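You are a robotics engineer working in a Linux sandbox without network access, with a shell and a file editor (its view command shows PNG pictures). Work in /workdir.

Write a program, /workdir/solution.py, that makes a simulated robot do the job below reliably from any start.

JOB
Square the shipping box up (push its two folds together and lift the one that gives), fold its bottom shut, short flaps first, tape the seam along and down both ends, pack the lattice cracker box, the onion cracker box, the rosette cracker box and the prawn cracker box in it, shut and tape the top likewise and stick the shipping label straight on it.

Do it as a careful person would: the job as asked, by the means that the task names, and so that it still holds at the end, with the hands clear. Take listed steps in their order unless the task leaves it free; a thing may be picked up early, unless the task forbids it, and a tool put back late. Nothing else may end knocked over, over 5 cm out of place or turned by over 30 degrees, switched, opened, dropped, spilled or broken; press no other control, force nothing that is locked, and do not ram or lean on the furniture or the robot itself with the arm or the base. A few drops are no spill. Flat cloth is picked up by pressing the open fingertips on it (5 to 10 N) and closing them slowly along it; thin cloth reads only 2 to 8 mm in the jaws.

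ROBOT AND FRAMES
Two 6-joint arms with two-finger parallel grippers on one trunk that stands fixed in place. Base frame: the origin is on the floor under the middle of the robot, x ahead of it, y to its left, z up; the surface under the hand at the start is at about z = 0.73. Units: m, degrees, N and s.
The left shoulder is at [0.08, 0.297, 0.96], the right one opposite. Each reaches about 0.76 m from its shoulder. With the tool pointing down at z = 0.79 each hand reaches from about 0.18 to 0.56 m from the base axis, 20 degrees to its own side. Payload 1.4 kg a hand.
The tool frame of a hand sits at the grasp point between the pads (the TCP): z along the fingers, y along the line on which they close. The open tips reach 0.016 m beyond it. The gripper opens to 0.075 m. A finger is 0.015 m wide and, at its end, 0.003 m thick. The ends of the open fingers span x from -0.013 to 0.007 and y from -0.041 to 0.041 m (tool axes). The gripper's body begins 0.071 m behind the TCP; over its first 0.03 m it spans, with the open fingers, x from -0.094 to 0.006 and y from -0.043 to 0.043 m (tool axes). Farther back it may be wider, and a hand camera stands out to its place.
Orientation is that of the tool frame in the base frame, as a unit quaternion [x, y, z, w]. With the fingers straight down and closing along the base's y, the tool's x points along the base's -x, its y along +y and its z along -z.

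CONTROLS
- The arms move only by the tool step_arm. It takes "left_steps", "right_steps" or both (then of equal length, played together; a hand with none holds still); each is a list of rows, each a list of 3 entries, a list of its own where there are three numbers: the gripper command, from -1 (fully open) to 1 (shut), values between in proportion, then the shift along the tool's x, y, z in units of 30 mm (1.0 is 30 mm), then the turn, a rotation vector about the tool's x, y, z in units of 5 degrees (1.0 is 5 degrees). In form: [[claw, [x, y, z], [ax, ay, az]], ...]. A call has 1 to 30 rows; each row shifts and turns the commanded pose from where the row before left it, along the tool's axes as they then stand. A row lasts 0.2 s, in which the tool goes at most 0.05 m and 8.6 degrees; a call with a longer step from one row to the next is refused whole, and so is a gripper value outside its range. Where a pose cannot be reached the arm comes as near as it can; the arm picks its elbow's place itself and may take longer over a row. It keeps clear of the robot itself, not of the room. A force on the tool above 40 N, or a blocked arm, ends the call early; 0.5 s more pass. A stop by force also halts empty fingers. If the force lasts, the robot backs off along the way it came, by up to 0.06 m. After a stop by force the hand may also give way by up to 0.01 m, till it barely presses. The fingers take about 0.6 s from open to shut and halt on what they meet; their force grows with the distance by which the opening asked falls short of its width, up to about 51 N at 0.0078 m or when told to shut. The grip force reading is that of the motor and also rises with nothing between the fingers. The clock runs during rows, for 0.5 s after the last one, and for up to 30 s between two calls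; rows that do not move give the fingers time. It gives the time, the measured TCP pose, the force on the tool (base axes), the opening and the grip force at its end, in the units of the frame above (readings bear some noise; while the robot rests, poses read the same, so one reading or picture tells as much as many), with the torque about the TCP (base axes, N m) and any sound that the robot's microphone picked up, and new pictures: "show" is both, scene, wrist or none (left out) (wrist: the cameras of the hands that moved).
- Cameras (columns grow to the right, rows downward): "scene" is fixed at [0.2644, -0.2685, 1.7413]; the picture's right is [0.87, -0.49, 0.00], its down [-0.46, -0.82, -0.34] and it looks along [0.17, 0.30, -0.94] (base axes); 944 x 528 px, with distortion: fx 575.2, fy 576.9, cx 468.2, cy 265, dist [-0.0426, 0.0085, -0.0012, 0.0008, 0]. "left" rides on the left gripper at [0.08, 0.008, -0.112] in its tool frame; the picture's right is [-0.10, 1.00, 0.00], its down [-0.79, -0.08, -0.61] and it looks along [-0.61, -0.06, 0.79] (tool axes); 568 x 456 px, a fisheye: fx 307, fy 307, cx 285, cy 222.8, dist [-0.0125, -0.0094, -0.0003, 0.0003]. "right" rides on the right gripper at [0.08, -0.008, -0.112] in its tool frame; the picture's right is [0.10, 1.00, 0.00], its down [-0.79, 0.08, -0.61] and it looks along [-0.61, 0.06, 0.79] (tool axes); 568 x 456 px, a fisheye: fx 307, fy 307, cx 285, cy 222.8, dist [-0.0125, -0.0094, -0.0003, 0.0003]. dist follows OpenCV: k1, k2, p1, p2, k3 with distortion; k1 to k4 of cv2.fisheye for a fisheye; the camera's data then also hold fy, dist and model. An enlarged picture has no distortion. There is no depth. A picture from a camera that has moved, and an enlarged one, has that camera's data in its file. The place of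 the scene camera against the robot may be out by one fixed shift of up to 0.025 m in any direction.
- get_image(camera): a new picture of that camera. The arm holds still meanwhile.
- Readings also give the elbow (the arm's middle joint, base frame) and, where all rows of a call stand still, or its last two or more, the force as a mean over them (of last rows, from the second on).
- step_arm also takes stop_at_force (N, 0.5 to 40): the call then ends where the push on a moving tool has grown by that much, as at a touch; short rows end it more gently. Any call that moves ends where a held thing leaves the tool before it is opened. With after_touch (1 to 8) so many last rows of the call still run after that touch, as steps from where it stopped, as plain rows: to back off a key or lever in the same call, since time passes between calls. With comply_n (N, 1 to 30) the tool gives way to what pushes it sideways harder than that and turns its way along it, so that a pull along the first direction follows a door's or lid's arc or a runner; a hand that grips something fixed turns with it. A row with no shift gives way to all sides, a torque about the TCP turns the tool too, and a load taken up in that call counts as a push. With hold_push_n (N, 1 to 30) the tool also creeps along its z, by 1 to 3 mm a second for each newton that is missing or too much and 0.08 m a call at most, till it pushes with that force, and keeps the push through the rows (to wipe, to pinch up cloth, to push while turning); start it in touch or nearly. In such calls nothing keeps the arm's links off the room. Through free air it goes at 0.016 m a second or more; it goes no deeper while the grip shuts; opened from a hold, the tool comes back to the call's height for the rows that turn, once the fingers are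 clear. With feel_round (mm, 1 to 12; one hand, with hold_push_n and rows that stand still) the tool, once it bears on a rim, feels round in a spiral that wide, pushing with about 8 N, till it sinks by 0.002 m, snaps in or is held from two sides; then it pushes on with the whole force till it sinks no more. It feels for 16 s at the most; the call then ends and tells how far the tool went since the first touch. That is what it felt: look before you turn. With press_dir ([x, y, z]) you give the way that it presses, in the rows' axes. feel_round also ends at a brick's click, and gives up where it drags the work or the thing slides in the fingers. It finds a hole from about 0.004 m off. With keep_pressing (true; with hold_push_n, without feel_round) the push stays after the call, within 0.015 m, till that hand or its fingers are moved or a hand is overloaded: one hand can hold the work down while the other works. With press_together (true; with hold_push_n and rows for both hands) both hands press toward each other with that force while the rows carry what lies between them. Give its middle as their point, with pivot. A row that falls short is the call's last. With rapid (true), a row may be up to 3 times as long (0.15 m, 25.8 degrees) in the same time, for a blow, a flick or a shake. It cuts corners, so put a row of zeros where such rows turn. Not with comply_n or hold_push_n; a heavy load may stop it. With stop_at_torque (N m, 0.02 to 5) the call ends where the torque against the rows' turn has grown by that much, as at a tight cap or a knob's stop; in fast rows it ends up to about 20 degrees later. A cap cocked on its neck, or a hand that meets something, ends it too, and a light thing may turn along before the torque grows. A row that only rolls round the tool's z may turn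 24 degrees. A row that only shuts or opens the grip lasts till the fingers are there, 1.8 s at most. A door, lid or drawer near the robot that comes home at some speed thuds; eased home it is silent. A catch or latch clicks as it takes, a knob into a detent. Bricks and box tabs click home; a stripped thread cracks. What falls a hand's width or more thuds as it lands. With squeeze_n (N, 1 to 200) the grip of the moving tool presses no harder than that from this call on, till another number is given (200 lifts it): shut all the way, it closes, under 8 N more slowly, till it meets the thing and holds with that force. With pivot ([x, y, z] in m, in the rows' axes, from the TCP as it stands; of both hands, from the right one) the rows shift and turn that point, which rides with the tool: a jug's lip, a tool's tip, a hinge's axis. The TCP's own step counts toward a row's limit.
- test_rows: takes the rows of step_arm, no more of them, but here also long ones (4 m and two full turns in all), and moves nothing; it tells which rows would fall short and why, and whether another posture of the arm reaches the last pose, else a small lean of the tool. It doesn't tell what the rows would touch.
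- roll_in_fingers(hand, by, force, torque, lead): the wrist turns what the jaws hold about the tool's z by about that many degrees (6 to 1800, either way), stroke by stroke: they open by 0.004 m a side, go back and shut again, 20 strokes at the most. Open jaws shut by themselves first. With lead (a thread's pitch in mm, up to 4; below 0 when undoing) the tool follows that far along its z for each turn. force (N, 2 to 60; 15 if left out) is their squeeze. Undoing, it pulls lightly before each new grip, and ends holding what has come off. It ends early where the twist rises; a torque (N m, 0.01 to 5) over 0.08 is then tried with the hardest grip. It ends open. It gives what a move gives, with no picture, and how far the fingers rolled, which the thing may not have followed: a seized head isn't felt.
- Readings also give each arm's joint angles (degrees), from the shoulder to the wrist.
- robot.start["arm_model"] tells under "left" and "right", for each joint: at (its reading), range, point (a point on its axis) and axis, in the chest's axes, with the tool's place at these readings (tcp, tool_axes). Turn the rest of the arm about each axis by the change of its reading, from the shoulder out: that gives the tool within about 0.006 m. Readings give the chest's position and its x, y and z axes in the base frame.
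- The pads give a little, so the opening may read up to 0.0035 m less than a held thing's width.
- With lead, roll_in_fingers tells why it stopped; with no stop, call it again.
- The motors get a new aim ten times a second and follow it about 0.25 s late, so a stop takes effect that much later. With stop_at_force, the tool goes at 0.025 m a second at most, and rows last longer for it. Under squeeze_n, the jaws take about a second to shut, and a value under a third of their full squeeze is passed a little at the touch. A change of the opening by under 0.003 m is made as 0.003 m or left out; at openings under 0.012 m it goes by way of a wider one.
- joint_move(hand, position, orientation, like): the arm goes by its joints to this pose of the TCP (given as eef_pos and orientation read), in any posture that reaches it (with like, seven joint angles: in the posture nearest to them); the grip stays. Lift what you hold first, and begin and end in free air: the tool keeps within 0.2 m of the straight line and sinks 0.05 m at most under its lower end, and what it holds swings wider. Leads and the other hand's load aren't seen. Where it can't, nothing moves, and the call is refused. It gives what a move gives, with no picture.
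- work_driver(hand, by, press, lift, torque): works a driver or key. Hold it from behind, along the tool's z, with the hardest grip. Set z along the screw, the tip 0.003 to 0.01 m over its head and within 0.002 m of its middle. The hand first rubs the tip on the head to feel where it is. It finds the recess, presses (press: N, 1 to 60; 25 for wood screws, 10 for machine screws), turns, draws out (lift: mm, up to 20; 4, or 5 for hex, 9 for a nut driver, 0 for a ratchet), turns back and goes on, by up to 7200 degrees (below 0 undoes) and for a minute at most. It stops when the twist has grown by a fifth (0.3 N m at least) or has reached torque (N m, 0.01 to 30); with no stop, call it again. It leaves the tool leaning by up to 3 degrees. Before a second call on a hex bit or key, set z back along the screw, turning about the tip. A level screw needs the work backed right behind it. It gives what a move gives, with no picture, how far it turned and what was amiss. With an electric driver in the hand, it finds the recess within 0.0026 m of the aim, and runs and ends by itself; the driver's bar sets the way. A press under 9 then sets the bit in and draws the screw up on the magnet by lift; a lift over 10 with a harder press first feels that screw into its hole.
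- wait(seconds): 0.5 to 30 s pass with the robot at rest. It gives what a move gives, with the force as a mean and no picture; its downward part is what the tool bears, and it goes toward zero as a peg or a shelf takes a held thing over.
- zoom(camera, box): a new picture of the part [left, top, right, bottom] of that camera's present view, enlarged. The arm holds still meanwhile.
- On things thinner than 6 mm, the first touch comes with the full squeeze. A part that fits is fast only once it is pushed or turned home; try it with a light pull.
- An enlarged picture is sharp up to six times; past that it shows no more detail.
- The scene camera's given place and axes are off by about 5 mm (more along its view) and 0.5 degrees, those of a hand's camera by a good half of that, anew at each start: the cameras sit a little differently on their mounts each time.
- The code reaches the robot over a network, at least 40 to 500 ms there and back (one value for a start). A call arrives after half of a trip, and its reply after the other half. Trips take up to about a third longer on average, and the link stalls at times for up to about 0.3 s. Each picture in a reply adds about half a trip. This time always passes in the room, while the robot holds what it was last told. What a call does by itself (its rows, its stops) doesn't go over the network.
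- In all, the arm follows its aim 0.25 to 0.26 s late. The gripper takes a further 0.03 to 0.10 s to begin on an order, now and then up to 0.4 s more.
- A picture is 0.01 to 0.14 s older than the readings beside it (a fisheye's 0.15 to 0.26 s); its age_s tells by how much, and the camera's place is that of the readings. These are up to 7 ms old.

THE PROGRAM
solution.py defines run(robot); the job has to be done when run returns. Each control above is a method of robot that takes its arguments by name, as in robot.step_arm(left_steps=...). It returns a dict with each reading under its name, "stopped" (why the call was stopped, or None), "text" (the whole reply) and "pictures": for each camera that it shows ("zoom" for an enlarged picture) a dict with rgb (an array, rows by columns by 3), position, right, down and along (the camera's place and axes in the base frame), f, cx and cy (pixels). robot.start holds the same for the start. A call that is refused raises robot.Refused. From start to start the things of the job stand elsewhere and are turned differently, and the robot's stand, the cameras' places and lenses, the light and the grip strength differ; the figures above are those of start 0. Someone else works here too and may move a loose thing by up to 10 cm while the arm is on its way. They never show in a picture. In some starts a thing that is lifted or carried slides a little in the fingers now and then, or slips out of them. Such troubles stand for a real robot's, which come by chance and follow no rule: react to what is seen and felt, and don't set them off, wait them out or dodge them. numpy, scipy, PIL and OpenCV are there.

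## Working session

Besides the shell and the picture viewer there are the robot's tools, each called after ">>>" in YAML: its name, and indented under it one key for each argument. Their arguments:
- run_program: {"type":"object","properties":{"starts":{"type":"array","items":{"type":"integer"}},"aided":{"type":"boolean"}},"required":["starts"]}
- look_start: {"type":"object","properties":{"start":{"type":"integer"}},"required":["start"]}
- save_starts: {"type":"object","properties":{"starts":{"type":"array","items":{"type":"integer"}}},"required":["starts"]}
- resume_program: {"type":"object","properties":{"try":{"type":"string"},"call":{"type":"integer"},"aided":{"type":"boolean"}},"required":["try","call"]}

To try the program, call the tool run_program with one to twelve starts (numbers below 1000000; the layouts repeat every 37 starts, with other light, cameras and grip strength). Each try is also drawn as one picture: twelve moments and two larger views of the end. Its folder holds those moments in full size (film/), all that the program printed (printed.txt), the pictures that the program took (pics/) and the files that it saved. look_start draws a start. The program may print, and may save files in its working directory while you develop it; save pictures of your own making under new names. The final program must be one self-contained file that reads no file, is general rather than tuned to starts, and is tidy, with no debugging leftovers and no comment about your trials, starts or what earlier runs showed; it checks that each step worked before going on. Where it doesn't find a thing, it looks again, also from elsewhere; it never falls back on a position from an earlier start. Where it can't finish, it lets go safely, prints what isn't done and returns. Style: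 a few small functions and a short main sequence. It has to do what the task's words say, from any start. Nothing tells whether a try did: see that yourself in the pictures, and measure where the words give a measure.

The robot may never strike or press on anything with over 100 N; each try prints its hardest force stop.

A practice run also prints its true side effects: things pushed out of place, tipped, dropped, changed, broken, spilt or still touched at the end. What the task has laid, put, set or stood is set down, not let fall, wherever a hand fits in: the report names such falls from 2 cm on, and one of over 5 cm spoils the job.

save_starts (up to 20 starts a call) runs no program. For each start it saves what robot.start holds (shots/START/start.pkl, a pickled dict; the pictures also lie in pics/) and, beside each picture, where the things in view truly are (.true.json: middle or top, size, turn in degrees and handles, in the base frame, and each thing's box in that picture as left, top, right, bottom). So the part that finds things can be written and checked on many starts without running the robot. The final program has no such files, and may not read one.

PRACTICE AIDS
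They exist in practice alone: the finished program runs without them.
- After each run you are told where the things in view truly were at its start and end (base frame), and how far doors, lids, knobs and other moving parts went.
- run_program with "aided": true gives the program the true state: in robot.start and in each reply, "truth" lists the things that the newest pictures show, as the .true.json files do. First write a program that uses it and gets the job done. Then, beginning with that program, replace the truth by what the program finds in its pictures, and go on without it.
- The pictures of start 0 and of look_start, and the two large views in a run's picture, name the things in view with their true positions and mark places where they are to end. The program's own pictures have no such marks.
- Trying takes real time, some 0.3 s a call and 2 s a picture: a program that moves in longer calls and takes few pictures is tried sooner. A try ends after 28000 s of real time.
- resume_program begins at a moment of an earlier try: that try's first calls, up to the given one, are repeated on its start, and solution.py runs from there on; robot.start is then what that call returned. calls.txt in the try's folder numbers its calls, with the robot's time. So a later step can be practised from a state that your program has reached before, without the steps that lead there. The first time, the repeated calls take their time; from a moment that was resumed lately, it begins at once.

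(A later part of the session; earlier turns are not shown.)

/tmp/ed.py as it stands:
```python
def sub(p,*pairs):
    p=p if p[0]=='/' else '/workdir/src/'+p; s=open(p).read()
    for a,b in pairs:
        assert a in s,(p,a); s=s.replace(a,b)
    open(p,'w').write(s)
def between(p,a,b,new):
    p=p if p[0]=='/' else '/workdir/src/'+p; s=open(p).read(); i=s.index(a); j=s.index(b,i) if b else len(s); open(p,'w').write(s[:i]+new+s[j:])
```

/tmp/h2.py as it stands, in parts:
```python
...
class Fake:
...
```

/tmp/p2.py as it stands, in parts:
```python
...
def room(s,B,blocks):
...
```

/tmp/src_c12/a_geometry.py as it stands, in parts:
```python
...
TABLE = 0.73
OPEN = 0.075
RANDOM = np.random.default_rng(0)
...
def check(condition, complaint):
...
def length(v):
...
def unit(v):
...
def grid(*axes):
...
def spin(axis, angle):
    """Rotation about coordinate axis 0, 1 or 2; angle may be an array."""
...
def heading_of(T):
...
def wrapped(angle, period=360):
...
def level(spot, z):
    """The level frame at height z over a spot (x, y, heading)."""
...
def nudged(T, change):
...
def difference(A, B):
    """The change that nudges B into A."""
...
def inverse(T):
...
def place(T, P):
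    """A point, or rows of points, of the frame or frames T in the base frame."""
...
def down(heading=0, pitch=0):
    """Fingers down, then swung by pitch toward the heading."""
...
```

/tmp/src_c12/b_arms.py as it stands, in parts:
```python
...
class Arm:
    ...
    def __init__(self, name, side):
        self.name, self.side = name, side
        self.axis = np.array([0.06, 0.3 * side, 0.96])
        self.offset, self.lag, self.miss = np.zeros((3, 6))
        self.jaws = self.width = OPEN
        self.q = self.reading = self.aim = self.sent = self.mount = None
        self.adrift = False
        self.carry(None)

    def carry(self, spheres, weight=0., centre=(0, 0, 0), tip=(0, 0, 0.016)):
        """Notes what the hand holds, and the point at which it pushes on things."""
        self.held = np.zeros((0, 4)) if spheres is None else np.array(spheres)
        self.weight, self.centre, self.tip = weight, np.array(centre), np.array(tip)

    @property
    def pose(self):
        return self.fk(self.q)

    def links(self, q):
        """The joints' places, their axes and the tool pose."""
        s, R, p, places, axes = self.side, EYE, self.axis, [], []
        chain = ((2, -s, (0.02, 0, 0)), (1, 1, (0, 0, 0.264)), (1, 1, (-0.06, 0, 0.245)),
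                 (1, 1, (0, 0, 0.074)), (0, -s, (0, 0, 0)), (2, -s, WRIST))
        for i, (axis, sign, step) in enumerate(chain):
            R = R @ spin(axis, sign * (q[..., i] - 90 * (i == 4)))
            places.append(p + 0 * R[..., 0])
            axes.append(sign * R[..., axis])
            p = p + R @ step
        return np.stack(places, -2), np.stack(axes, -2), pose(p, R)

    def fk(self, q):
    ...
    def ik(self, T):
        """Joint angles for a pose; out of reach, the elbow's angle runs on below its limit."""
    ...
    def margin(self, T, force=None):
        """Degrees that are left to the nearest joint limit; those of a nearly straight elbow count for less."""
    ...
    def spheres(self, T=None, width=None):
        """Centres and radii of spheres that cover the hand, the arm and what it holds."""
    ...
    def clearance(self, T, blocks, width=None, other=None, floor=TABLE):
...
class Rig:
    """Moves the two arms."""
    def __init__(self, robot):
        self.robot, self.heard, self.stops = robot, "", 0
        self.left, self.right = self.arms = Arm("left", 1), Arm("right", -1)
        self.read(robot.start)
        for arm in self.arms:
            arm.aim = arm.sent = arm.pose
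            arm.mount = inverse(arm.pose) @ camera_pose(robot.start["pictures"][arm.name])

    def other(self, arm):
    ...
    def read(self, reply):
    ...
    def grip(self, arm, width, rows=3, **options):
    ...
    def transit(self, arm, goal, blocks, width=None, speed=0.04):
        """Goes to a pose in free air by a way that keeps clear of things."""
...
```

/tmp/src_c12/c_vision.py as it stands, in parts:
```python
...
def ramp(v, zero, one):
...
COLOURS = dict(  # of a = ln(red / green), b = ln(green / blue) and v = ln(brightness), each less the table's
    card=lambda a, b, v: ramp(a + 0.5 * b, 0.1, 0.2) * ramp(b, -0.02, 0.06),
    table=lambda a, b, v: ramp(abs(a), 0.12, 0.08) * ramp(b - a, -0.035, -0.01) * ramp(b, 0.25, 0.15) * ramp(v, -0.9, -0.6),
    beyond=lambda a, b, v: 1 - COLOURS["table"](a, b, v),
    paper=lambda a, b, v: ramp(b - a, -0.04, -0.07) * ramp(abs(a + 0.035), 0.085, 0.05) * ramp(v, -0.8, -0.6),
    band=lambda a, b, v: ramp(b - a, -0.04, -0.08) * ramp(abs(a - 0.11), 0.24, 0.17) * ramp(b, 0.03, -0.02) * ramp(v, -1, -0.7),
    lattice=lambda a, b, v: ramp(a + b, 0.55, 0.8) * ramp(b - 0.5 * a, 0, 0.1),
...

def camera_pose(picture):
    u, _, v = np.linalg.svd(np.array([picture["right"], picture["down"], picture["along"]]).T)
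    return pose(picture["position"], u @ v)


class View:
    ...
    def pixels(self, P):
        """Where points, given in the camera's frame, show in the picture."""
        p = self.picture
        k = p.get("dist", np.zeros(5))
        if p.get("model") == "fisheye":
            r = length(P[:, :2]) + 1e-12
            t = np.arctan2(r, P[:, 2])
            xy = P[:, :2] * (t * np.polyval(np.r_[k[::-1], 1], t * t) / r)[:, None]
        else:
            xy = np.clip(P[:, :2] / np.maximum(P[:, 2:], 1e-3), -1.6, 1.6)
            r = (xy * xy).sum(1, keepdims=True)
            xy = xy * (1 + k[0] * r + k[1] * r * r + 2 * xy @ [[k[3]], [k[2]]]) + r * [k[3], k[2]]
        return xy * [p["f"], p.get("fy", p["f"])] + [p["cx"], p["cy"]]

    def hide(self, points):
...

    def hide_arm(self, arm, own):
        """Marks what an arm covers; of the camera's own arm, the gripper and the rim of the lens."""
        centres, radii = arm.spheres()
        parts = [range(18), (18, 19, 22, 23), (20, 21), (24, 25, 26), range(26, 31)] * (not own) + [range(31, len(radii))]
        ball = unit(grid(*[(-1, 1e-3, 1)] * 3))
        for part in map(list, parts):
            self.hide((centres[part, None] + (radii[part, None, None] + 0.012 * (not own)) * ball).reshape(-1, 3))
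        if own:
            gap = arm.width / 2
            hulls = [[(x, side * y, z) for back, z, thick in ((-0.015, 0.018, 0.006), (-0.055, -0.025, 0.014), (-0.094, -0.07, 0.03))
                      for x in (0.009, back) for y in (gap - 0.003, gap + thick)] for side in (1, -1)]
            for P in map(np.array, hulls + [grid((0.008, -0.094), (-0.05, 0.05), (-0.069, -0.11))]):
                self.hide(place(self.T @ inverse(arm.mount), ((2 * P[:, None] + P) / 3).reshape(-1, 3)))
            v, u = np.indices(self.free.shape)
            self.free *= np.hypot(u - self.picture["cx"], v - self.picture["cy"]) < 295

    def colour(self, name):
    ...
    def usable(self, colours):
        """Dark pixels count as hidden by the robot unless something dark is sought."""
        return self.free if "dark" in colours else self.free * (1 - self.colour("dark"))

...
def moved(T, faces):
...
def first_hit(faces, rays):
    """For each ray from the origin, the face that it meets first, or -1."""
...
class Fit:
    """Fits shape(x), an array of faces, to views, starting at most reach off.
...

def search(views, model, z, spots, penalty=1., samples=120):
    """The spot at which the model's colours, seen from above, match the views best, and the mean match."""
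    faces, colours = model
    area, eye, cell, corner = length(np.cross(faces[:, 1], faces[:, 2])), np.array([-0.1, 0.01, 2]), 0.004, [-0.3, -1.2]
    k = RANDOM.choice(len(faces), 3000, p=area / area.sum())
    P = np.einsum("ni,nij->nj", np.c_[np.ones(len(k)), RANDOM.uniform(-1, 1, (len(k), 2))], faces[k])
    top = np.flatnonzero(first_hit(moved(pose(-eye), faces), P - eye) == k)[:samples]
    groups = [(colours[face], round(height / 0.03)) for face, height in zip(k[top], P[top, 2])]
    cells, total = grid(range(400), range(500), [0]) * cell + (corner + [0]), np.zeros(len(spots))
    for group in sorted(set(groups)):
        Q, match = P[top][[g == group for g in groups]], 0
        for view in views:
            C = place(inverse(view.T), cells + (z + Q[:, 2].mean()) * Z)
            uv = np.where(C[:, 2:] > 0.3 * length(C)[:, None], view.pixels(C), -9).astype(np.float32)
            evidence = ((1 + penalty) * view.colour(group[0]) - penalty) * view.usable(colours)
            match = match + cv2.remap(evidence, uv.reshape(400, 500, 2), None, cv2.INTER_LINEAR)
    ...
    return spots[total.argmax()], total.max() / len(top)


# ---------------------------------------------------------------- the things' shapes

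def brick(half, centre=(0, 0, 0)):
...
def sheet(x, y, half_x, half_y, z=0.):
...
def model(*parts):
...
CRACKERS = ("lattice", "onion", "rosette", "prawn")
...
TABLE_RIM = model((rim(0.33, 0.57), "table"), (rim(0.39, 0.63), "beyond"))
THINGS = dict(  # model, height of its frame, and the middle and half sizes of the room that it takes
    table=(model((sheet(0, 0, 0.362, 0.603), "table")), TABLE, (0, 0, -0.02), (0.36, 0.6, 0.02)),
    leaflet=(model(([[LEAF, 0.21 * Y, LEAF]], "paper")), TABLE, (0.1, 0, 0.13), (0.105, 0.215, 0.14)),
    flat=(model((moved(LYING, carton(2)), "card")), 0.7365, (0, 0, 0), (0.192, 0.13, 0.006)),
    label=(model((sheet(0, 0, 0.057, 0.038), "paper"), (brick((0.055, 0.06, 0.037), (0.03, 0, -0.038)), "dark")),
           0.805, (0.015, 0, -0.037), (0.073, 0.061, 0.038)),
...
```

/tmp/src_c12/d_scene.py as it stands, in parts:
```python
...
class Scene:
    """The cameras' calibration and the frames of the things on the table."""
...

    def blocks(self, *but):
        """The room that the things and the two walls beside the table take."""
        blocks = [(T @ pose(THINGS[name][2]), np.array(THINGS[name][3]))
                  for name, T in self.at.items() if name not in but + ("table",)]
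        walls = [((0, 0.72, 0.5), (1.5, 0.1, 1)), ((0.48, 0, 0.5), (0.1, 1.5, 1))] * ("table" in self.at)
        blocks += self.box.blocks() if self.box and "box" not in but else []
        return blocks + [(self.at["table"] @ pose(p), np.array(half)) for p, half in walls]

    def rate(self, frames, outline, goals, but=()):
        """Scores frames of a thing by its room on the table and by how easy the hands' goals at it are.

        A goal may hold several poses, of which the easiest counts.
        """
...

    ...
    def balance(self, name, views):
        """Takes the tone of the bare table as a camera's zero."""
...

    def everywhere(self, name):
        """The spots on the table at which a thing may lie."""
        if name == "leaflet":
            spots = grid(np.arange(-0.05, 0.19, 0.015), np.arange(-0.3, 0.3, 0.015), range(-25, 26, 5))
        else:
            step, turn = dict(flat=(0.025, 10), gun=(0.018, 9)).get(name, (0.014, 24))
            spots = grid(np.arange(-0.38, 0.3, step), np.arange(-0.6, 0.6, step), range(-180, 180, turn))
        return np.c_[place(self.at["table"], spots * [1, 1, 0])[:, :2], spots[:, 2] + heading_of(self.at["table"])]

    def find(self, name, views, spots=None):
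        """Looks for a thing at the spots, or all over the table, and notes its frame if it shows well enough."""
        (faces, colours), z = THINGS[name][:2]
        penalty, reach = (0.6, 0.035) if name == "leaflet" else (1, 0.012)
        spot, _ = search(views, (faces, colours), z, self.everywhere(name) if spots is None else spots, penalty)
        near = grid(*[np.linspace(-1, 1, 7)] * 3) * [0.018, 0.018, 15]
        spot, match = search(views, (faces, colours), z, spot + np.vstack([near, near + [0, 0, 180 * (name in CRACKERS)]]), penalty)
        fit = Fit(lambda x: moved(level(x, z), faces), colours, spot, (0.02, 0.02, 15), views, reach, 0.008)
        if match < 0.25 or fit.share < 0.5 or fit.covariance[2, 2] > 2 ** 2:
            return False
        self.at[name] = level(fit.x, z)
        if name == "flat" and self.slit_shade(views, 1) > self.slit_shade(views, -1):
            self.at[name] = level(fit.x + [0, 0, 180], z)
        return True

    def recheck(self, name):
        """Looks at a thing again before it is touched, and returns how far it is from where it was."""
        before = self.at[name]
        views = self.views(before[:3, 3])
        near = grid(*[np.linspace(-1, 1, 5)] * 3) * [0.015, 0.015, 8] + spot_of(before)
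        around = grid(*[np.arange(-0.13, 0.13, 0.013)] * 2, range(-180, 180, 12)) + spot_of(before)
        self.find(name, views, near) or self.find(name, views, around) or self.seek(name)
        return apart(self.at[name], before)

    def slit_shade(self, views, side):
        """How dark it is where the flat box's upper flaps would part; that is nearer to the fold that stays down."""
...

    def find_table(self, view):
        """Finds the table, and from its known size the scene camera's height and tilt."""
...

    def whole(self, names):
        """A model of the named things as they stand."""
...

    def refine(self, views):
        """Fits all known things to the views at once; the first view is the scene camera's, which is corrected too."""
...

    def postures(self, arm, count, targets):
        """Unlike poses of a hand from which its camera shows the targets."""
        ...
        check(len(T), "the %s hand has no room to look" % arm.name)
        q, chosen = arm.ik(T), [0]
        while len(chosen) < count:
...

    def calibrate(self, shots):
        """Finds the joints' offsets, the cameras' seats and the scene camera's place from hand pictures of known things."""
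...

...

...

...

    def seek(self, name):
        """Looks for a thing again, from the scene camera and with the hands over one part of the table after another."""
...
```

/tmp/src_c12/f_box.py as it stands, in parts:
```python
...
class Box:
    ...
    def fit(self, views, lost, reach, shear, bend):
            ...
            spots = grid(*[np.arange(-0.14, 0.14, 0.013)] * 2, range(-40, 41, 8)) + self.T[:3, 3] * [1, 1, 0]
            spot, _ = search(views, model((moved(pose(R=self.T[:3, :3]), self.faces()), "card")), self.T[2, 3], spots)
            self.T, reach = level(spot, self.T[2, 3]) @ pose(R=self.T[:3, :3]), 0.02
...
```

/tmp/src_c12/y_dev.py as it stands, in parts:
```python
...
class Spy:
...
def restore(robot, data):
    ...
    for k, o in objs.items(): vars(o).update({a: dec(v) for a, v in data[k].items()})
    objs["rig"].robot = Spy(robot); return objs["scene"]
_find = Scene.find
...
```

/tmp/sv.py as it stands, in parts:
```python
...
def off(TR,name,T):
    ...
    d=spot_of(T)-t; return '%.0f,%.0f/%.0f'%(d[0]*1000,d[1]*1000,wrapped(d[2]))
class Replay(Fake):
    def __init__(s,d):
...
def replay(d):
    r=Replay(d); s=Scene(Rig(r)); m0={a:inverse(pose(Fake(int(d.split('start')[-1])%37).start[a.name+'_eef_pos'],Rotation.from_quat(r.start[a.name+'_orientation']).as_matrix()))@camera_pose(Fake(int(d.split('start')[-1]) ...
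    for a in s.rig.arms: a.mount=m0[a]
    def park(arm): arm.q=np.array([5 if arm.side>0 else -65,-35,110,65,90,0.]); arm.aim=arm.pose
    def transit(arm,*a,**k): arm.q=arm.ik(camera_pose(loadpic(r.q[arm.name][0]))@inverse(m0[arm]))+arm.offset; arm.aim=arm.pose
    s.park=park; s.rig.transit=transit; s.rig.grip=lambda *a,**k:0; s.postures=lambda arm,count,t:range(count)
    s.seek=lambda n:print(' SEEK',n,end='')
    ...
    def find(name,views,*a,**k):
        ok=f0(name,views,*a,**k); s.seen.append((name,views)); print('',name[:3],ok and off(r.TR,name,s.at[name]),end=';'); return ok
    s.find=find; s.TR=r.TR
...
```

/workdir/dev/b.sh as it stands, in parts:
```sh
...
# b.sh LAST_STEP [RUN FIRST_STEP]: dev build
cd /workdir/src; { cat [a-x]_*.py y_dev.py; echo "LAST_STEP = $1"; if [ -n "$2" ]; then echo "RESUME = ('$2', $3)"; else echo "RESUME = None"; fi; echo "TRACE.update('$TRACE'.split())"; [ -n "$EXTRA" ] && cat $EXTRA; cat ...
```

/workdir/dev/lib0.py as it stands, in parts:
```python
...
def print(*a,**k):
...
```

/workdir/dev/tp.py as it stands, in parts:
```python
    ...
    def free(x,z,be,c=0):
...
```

```bash
cd /workdir; python3 - <<'E'
exec(open('/tmp/ed.py').read())
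between('c_vision.py','    band=lambda','def camera_pose','''    label=lambda a, b, v: COLOURS["paper"](a, b, v) * ramp(v, -0.55, -0.35),
    feeder=lambda a, b, v: np.maximum(COLOURS["dark"](a, b, v), COLOURS["paper"](a, b, 0) * ramp(v, -0.35, -0.55)),
    band=lambda a, b, v: ramp(b - a, -0.03, -0.07) * ramp(abs(a - 0.11), 0.24, 0.17) * ramp(abs(b), 0.16, 0.09) * ramp(v, -1, -0.7),
    lattice=lambda a, b, v: ramp(a, 0.28, 0.42) * ramp(b - 0.3 * a, 0, 0.1),
    onion=lambda a, b, v: ramp(b - a, 0.15, 0.35) * ramp(a, -0.04, -0.14),
    rosette=lambda a, b, v: ramp(a - b, 0.25, 0.45) * ramp(b + 0.25 * a, 0, -0.07),
    prawn=lambda a, b, v: ramp(-a - b, 0.32, 0.52) * ramp(b, -0.1, -0.25),
    red=lambda a, b, v: ramp(a - np.maximum(1.5 * b, -2 * b), 0.2, 0.4),
    roll=lambda a, b, v: ramp(a + b, 0.35, 0.55) * ramp(b - 0.5 * a, 0, 0.1),
    dark=lambda a, b, v: ramp(v, -0.7, -1) * ramp(np.hypot(a, b), 0.3, 0.22))


''')
sub('c_vision.py',
('t = np.arctan2(r, P[:, 2])','t = np.minimum(np.arctan2(r, P[:, 2]), 1.5)'),
('''    def hide_arm(self''','''    def without(self, blocks):
        """A copy in which these blocks count as hidden."""
        view = copy.copy(self)
        view.free = self.free.copy()
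        for T, half in blocks:
            view.hide(place(T, grid(*[np.linspace(-1, 1, 4)] * 3) * half))
        return view

    def shows(self, P):
        """The share of the points that fall on free pixels."""
        uv = self.pixels(place(inverse(self.T), P))
        u, v = uv[((uv > 0) & (uv < self.size)).all(1)].astype(int).T
        return self.free[v, u].sum() / len(P)

    def hide_arm(self'''),
('return self.free if "dark" in colours else','return self.free if "feeder" in colours else'),
('label=(model((sheet(0, 0, 0.057, 0.038), "paper"), (brick((0.055, 0.06, 0.037), (0.03, 0, -0.038)), "dark")),',
 'label=(model((sheet(0, 0, 0.057, 0.038), "label"), (brick((0.055, 0.06, 0.037), (0.03, 0, -0.038)), "feeder")),'))
between('c_vision.py','def search(','# ---------------------------------------------------------------- the things','''def search(views, model, z, spots, penalty=0.4, samples=150):
    """Yields spots at which the model's colours, seen from above, match the views, the best first."""
    faces, colours = model
    area, eye, cell, corner = length(np.cross(faces[:, 1], faces[:, 2])), np.array([-0.1, 0.01, 2]), 0.004, np.array([-0.3, -1.2])
    k = RANDOM.choice(len(faces), 3000, p=area / area.sum())
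    P = np.einsum("ni,nij->nj", np.c_[np.ones(len(k)), RANDOM.uniform(-1, 1, (len(k), 2))], faces[k])
    top = np.flatnonzero(first_hit(moved(pose(-eye), faces), P - eye) == k)[:samples]
    groups, maps = [(colours[face], round(height / 0.03)) for face, height in zip(k[top], P[top, 2])], []
    cells = grid(np.arange(1.5, 400, 4), np.arange(1.5, 500, 4), [0]) * cell + [*corner, z]
    for group in sorted(set(groups)):
        Q, match = P[top][[g == group for g in groups]], 0
        for view in views:
            uv = view.pixels(place(inverse(view.T), cells + Q[:, 2].mean() * Z)).astype(np.float32).reshape(100, 125, 2)
            evidence = ((1 + penalty) * view.colour(group[0]) - penalty) * view.usable(colours)
            match = match + cv2.remap(evidence, cv2.resize(uv, (500, 400)), None, cv2.INTER_LINEAR)
        maps.append((Q[:, :2], cv2.GaussianBlur(np.clip(match, -penalty, 1), (0, 0), 1.0)))

    def score(spots):
        total = 0
        for Q, match in maps:
            ij = np.round((spin(2, spots[:, 2])[:, :2, :2] @ Q.T + (spots[:, :2] - corner)[..., None]) / cell).astype(int)
            total = total + match[np.clip(ij[:, 0], 0, 399), np.clip(ij[:, 1], 0, 499)].sum(1)
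        return total

    scores = score(spots)
    while scores.max() > -samples:
        spot = spots[scores.argmax()]
        scores[(length(spots[:, :2] - spot[:2]) < 0.05) & (abs(wrapped(spots[:, 2] - spot[2])) < 40)] = -samples
        near = spot + grid(*[np.linspace(-1, 1, 7)] * 3) * [0.015, 0.015, 12]
        yield near[score(near).argmax()]


''')
sub('f_box.py',('spot, _ = search(views, model((moved(pose(R=self.T[:3, :3]), self.faces()), "card")), self.T[2, 3], spots)',
 'spot = next(search(views, model((moved(pose(R=self.T[:3, :3]), self.faces()), "card")), self.T[2, 3], spots, 1))'))
between('d_scene.py','    def everywhere','    def recheck','''    def everywhere(self, name):
        """The spots on the table at which a thing may lie."""
        if name == "leaflet":
            spots = grid(np.arange(-0.05, 0.19, 0.015), np.arange(-0.3, 0.3, 0.015), range(-25, 26, 5))
        else:
            step, turn, most = dict(flat=(0.025, 10, 180), gun=(0.018, 9, 180), label=(0.014, 15, 75)).get(name, (0.014, 24, 180))
            spots = grid(np.arange(-0.38, 0.3, step), np.arange(-0.6, 0.6, step), range(-most, most, turn))
        return np.c_[place(self.at["table"], spots * [1, 1, 0])[:, :2], spots[:, 2] + heading_of(self.at["table"])]

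    def find(self, name, views, spots=None):
        """Looks for a thing at the spots, or all over the table, and notes its frame if it shows well enough."""
        (faces, colours), z, middle, half = THINGS[name]
        others, fits = self.blocks(name, "walls"), []
        bare = [view.without(others) for view in views]
        for spot in itertools.islice(search(bare, (faces, colours), z, self.everywhere(name) if spots is None else spots), 4):
            T = level(spot, z) @ pose(middle)
            seeing = [view.without([(B, size) for B, size in others if length((B - view.T)[:3, 3]) < length((T - view.T)[:3, 3])])
                      for view in views]
            seeing.sort(key=lambda view: -view.shows(place(T, grid(*[(-1, 0, 1)] * 3) * half)) / (0.6 + length((T - view.T)[:3, 3])))
            fits.append(Fit(lambda x: moved(level(x, z), faces), colours, spot, (0.02, 0.02, 15), seeing[:5], max(0.012, max(half) / 6), 0.008))
            if len(fits) > (name in CRACKERS) and max(fit.share for fit in fits) > 0.7:
                break
        fit = max(fits, key=lambda fit: fit.share * (fit.covariance[2, 2] < 2.5 ** 2))
        if fit.share < 0.5 or fit.covariance[2, 2] > 2.5 ** 2:
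            return False
        self.at[name] = level(fit.x, z)
        if name == "flat" and self.slit_shade(views, 1) > self.slit_shade(views, -1):
            self.at[name] = level(fit.x + [0, 0, 180], z)
        return True

''')
between('d_scene.py','    def find_table','    def whole','')
between('d_scene.py','    def blocks','    def rate','''    def blocks(self, *but):
        """The room that the things and the two walls beside the table take; until they are known, all but the nearest room."""
        if not self.at:
            return [(pose(R=spin(2, heading)) @ pose((distance + 0.1, 0, 1)), np.array([0.1, 1.5, 1]))
                    for heading, distance in ((-45, 0.62), (0, 0.62), (45, 0.6), (90, 0.45))] + [(pose((0.5, 0, TABLE)), np.array([1, 1, 0.085]))]
        blocks = [(T @ pose(THINGS[name][2]), np.array(THINGS[name][3]))
                  for name, T in self.at.items() if name not in but + ("table",)]
        walls = [((0, 0.72, 0.5), (1.5, 0.1, 1)), ((0.48, 0, 0.5), (0.1, 1.5, 1))] * ("walls" not in but)
        blocks += self.box.blocks() if self.box and "box" not in but else []
        return blocks + [(self.at["table"] @ pose(p), np.array(half)) for p, half in walls]

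''')
between('d_scene.py','    def calibrate','    def seek','''    def calibrate(self, shots, names, rounds):
        """Finds the joints' offsets and the cameras' seats from hand pictures of these things, which it shifts to suit."""
        faces, colours = self.whole(names)
        spread = np.r_[([2] * 5 + [3] + [0.3] * 3 + [0.003] * 3) * 2, 0.03, 0.03, 3]
        z = np.r_[np.concatenate([np.r_[arm.offset, arm.seat] for arm in self.rig.arms]), 0, 0, 0] / spread

        def predicted(z, arm, q):
            own = (z * spread)[12 * (arm.side < 0):][:12]
            return inverse(level((z * spread)[24:], 0)) @ arm.fk(q + own[:6]) @ arm.camera @ nudged(pose(), own[6:])

        for reach, start in rounds:
            sights = []
            for arm, q, view in shots:
                view.T, view.spread = predicted(z, arm, q), np.repeat(start, 3)
                fit = Fit(lambda x: faces, colours, [], [], [view], reach, 0.02)
                weight = np.linalg.cholesky(np.linalg.inv(fit.covariance + np.diag(np.repeat((0.35, 0.0015), 3) ** 2))).T
                sights += [(arm, q, nudged(view.T, fit.nudges[0]), weight)] * bool(fit.share > 0.55)
            z = least_squares(lambda z: np.concatenate([z] + [w @ difference(predicted(z, arm, q), T) for arm, q, T, w in sights]),
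                              z, loss="soft_l1", f_scale=1.5, max_nfev=10).x
        world = level((z * spread)[24:], 0)
        self.eye, self.at = world @ self.eye, {name: world @ T for name, T in self.at.items()}
        for arm, q, view in shots:
            view.T, view.spread = world @ predicted(z, arm, q), np.repeat((0.6, 0.0025), 3)
        for arm, own in zip(self.rig.arms, (z * spread)[:24].reshape(2, 12)):
            check(sum(sight[0] is arm for sight in sights) > 1, "the %s camera does not show the things" % arm.name)
            change, arm.offset, arm.seat = own[:6] - arm.offset, own[:6], own[6:]
            arm.q, arm.aim = arm.q + change, arm.fk(arm.ik(arm.aim) + change)

    def park(self, arm):
        """Folds an arm up out of the way."""
        self.transit(arm, arm.fk(np.array([5 if arm.side > 0 else -65, -35, 110, 65, 90, 0])))

    def watch(self, arm):
        """Takes a hand aside, to where its camera overlooks the work."""
        self.transit(arm, pose((0.31, 0.36 * arm.side - 0.06, 0.98), down(-50 * arm.side, 12)))

    def look_around(self):
        """Pictures from each hand in unlike postures, and one from the scene camera with the arms pieced out."""
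        shots, overviews = [], []
        for arm in self.rig.arms:
            self.park(arm)
        for arm, far in zip(self.rig.arms, ((0.5, 0.2, TABLE), (0.3, -0.45, TABLE))):
            for i, T in enumerate(self.postures(arm, 7, [(0.43, -0.16, TABLE)], [far])):
                self.transit(arm, T)
                self.rig.grip(arm, OPEN, 1)
                shots.append((arm, arm.q, self.view(arm)))
                overviews += [self.view()] if i % 2 == 0 else []
            self.balance(arm.name, [view for owner, _, view in shots if owner is arm])
            self.park(arm)
        overview = self.view()
        for view in overviews:
            overview.tones = np.where(overview.free[..., None] > 0, overview.tones, view.tones)
            overview.free = np.maximum(overview.free, view.free)
        self.balance("scene", [overview])
        return shots, overview

    def survey(self):
        """Finds everything, and calibrates the arms and cameras on the way."""
        shots, overview = self.look_around()
        views = [overview] + [view for _, _, view in shots]
        spots = grid(np.arange(0.3, 0.85, 0.02), np.arange(-0.55, 0.1, 0.02), range(-60, 20, 3))
        self.at["table"] = level(next(search(views, TABLE_RIM, TABLE, spots, 1, 400)), TABLE)
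        self.at["flat"] = level(next(search(views, *THINGS["flat"][:2], self.everywhere("flat"), 1)), THINGS["flat"][1])
        self.calibrate(shots, ["flat"], ((0.05, (3, 0.015)), (0.02, (1.5, 0.007))))
        faces, colours = self.whole(["flat"])
        overview.T = nudged(overview.T, Fit(lambda x: faces, colours, [], [], [overview], 0.04).nudges[0])
        spot = next(search(views, TABLE_RIM, TABLE, spots, 1, 400))
        self.at["table"] = level(Fit(lambda x: moved(level(x, TABLE), THINGS["table"][0][0]), ["table"], spot, (0.03, 0.03, 3), views, 0, 0.03).x, TABLE)
        missing = [name for name in list(THINGS)[1:] if not self.find(name, views)]
        self.refine(views)
        self.calibrate(shots, [name for name in self.at if name not in ("table", "leaflet")], ((0.008, (1, 0.005)),))
        overview.T = self.eye
        self.refine(views)
        self.eye_spread = (0.08, 0.001)
        for name in missing:
            self.find(name, views) or self.seek(name)
        self.home = dict(self.at)

''')
between('d_scene.py','    def postures','        q, chosen','''    def postures(self, arm, count, targets, liked=()):
        """Unlike poses of a hand from which its camera shows the targets, and from some of them the liked points."""
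        share = RANDOM.uniform(size=(6, 6000))
        R = down(arm.side * (45 - 135 * share[0]), 65 * share[1]) @ spin(2, 220 * share[2] - 110)
        T = pose(np.c_[0.15 + 0.4 * share[3], arm.side * (0.55 * share[4] - 0.1), 0.88 + 0.14 * share[5]], R)
        rays = unit(place(inverse(T @ arm.mount), np.array([*targets, *liked])))
        seen = (rays[..., 2] > 0.72) & (rays[..., 1] < 0.2)
        T = T[(arm.margin(T) > 10) & seen[:, :len(targets)].all(1) & (seen.all(1) | (RANDOM.uniform(size=len(T)) < 0.03))]
        T = T[arm.clearance(T, self.blocks(), OPEN, self.rig.other(arm).spheres(), 0.8) > 0.04]
        check(len(T), "the %s hand has no room to look" % arm.name)
''')
sub('b_arms.py',
('self.offset, self.lag, self.miss = np.zeros((3, 6))','self.offset, self.seat, self.lag, self.miss = np.zeros((4, 6))'),
('self.sent = self.mount = None','self.sent = self.camera = None'),
('''    def links(self, q):''','''    @property
    def mount(self):
        return self.camera @ nudged(pose(), self.seat)

    def links(self, q):'''),
('arm.mount = inverse(arm.pose)','arm.camera = inverse(arm.pose)'))
sub('c_vision.py',('''    label=(model(''','''    label=(model('''))
sub('y_dev.py',('''    objs["rig"].robot = Spy(robot)''','''    for h in ("left", "right"):
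        if "mount" in data[h]: objs[h].camera, objs[h].seat = data[h]["mount"], np.zeros(6)
    objs["rig"].robot = Spy(robot)'''))
E
grep -n "THINGS = " -A10 src/c_vision.py | head -5
cat > /tmp/g5.py <<'E'
exec(open('/tmp/p1.py').read())
s=Scene(Rig(Fake(0)))
for a in s.rig.arms: s.park(a)
for arm,far in zip(s.rig.arms,((0.5,0.2,TABLE),(0.3,-0.45,TABLE))):
    T=s.postures(arm,7,[(0.43,-0.16,TABLE)],[far]); print(np.c_[T[:,:3,3],arm.ik(T),unit(place(inverse(T@arm.mount),np.array([far])))[:,0]].round(2))
E
python3 /tmp/g5.py
```

```text
313:THINGS = dict(  # model, height of its frame, and the middle and half sizes of the room that it takes
314-    table=(model((sheet(0, 0, 0.362, 0.603), "table")), TABLE, (0, 0, -0.02), (0.36, 0.6, 0.02)),
315-    leaflet=(model(([[LEAF, 0.21 * Y, LEAF]], "paper")), TABLE, (0.1, 0, 0.13), (0.105, 0.215, 0.14)),
316-    flat=(model((moved(LYING, carton(2)), "card")), 0.7365, (0, 0, 0), (0.192, 0.13, 0.006)),
317-    label=(model((sheet(0, 0, 0.057, 0.038), "label"), (brick((0.055, 0.06, 0.037), (0.03, 0, -0.038)), "feeder")),
[[   0.36    0.22    1.01   11.52  -39.4   146.52   18.62   67.68 -102.2    -0.43   -0.53    0.73]
 [   0.48    0.12    0.94   28.11   39.25   60.56   72.84   88.16  -69.87   -0.07   -0.66    0.75]
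 [   0.22    0.34    1.     -6.75  -21.42  117.27   77.05   90.69  -19.05   -0.11    0.06    0.99]
 [   0.26    0.16    1.     69.74  -17.26  129.65   51.3   146.14    2.23   -0.2    -0.5     0.84]
 [   0.24    0.16    0.98   12.71  -59.94  158.56   22.68   62.     39.2     0.54   -0.22    0.81]
 [   0.35   -0.06    0.9    45.05   38.98   71.17   62.15   87.2    71.14    0.46    0.2     0.86]
 [   0.16    0.04    1.02   86.93   -4.69  104.93   77.31  133.86  101.96    0.25   -0.36    0.9 ]]
[[  0.17  -0.43   0.99 -57.96 -40.42 129.5   73.63  66.96 -93.81  -0.    -0.48   0.88]
 [  0.25  -0.36   0.95   8.92 -66.11 159.29  41.63 107.95 -79.89   0.38  -0.47   0.79]
 [  0.43  -0.12   0.92  29.97   8.13 116.01  24.6   84.26 -76.63   0.82  -0.57  -0.08]
 [  0.2   -0.27   0.93  15.31 -25.95 135.08  64.36  93.32   5.66  -0.48  -0.29   0.83]
 [  0.3   -0.31   0.97 -40.82 -27.41 146.43  33.59  41.76  50.31  -0.55   0.17   0.82]
 [  0.44  -0.05   0.95  38.36  31.42  72.38  68.78 117.96 101.92  -0.64  -0.06   0.77]
 [  0.18  -0.14   1.    69.53 -44.62 135.31  64.8  125.   105.52  -0.59  -0.06   0.8 ]]
```

```bash
cd /tmp; python3 - <<'E'
exec(open('/tmp/ed.py').read())
sub('/tmp/sv.py',('for a in s.rig.arms: a.mount=m0[a]','for a in s.rig.arms: a.camera=m0[a]'),
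("s.postures=lambda arm,count,t:range(count)","""s.postures=lambda arm,count,*t:range(count)
    if int(d[:3])<94:
        s.postures=lambda arm,count,*t:range(6); r.q['scene']=r.q['scene'][:1]*20; v0=s.view; keep={}
        def view(arm=None):
            if arm: return v0(arm)
            if not keep: keep[0]=v0()
            return copy.copy(keep[0])
        s.view=view; [park(a) for a in s.rig.arms]; view()"""),
("print('',name[:3],ok and off(r.TR,name,s.at[name]),end=';')","print('',name[:3],ok and off(r.TR,name,s.at[name]),'/'.join('%.0f'%(100*x) for x in SH),end=';'); SH.clear()"),
("        ok=f0(","        SH.clear(); ok=f0("),
("class Replay","SH=[]; _F=Fit.__init__\ndef _i(s,*a,**k): _F(s,*a,**k); SH.append(s.share)\nFit.__init__=_i\nclass Replay"))
E
(python3 sv.py 085_start21 085_start28 085_start31 085_start6 > o1 2>&1 &  python3 sv.py 087_start{0,19,25,29} > o2 2>&1; wait); cat o1 o2
```

```text
085_start21 lea (0.43,-0.52,-36) 85; fla 6,3/-0 92; lab 11,-4/-1 91; gun (0.00,-0.51,-24) 19/21/19/51; lat 12,-2/-2 93/93; oni 9,-2/-1 29/78; ros 6,0/-1 91/90; pra 11,-1/-2 84/50;
   => tab (0.42,-0.38,-46); fla -0,-2/-1; lea (0.43,-0.52,-36); lab 6,-8/-1; gun (0.00,-0.52,-26); lat 8,-5/-2; oni 12,-6/-2; ros 6,-5/-1; pra 9,-8/-2; 31s
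085_start28 lea (0.51,-0.50,-53) 85; fla 3,-1/1 96; lab 4,7/1 92; gun 9,-6/0 91; lat 7,4/-1 85/85; oni 2,9/0 79/41; ros 5,4/-1 93/93; pra 13,14/10 43/62/41/33;
   => tab (0.50,-0.38,-45); fla 0,3/-0; lea (0.51,-0.50,-54); lab 2,4/1; gun 8,4/-2; lat 1,3/-0; oni 2,5/1; ros 3,2/-1; pra 3,5/1; 30s
085_start31 EXC IndexError('list index out of range')
   => 0s
085_start6 lea (0.41,-0.53,-46) 41/85; fla 2,5/0 94; lab 5,5/0 84; gun False 10/11/9/10; lat -1,4/1 79/79; oni -1,9/0 87/18; ros 1,5/1 92/23; pra 5,3/-0 88/88; gun False 2/19/25/3; SEEK gun
   => tab (0.36,-0.38,-44); fla 1,5/-0; lea (0.41,-0.53,-46); lab 3,8/0; lat -1,6/1; oni -0,7/0; ros 2,6/1; pra 3,7/-0; 36s
087_start0 lea (0.72,-0.11,1) 88; fla 11,3/0 96; lab 9,9/1 87; gun (0.35,-0.47,11) 59/86; lat 5,5/0 91/22; oni 3,6/1 73/26; ros 3,9/0 29/87; pra 5,7/1 84/32;
   => tab (0.58,-0.12,0); fla 8,2/0; lea (0.72,-0.11,0); lab 5,4/0; gun (0.34,-0.46,10); lat 5,2/1; oni 4,2/1; ros 5,4/0; pra 6,4/1; 28s
087_start19 EXC IndexError('list index out of range')
   => 1s
087_start25 lea False 40/26/29/37; fla 2,9/1 95; lab -1,21/0 87; gun (0.60,-0.47,7) 91; lat -4,13/0 82/82; oni -10,18/1 70/40; ros -5,15/0 96/47; pra -3,19/-0 95/48; lea False 21/34/41/33; SEEK leaflet
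   => tab (0.71,-0.11,1); fla -1,6/1; lab -8,13/1; gun (0.60,-0.47,7); lat -7,9/0; oni -11,11/1; ros -6,10/1; pra -6,12/1; 33s
087_start29 lea (0.87,-0.18,-1) 90; fla 6,2/1 92; lab 12,-7/0 83; gun (0.58,-0.54,29) 63/90; lat 9,-2/-1 76/21; oni 8,-3/-0 79/79; ros 7,-5/-1 80/29; pra 8,-4/-0 49/69/69/20;
   => tab (0.72,-0.18,-1); fla 2,-4/-0; lea (0.87,-0.18,-2); lab 4,-7/-0; gun (0.58,-0.54,29); lat 6,-3/-1; oni 8,-1/-1; ros 5,-6/-1; pra 8,-3/-0; 31s
```

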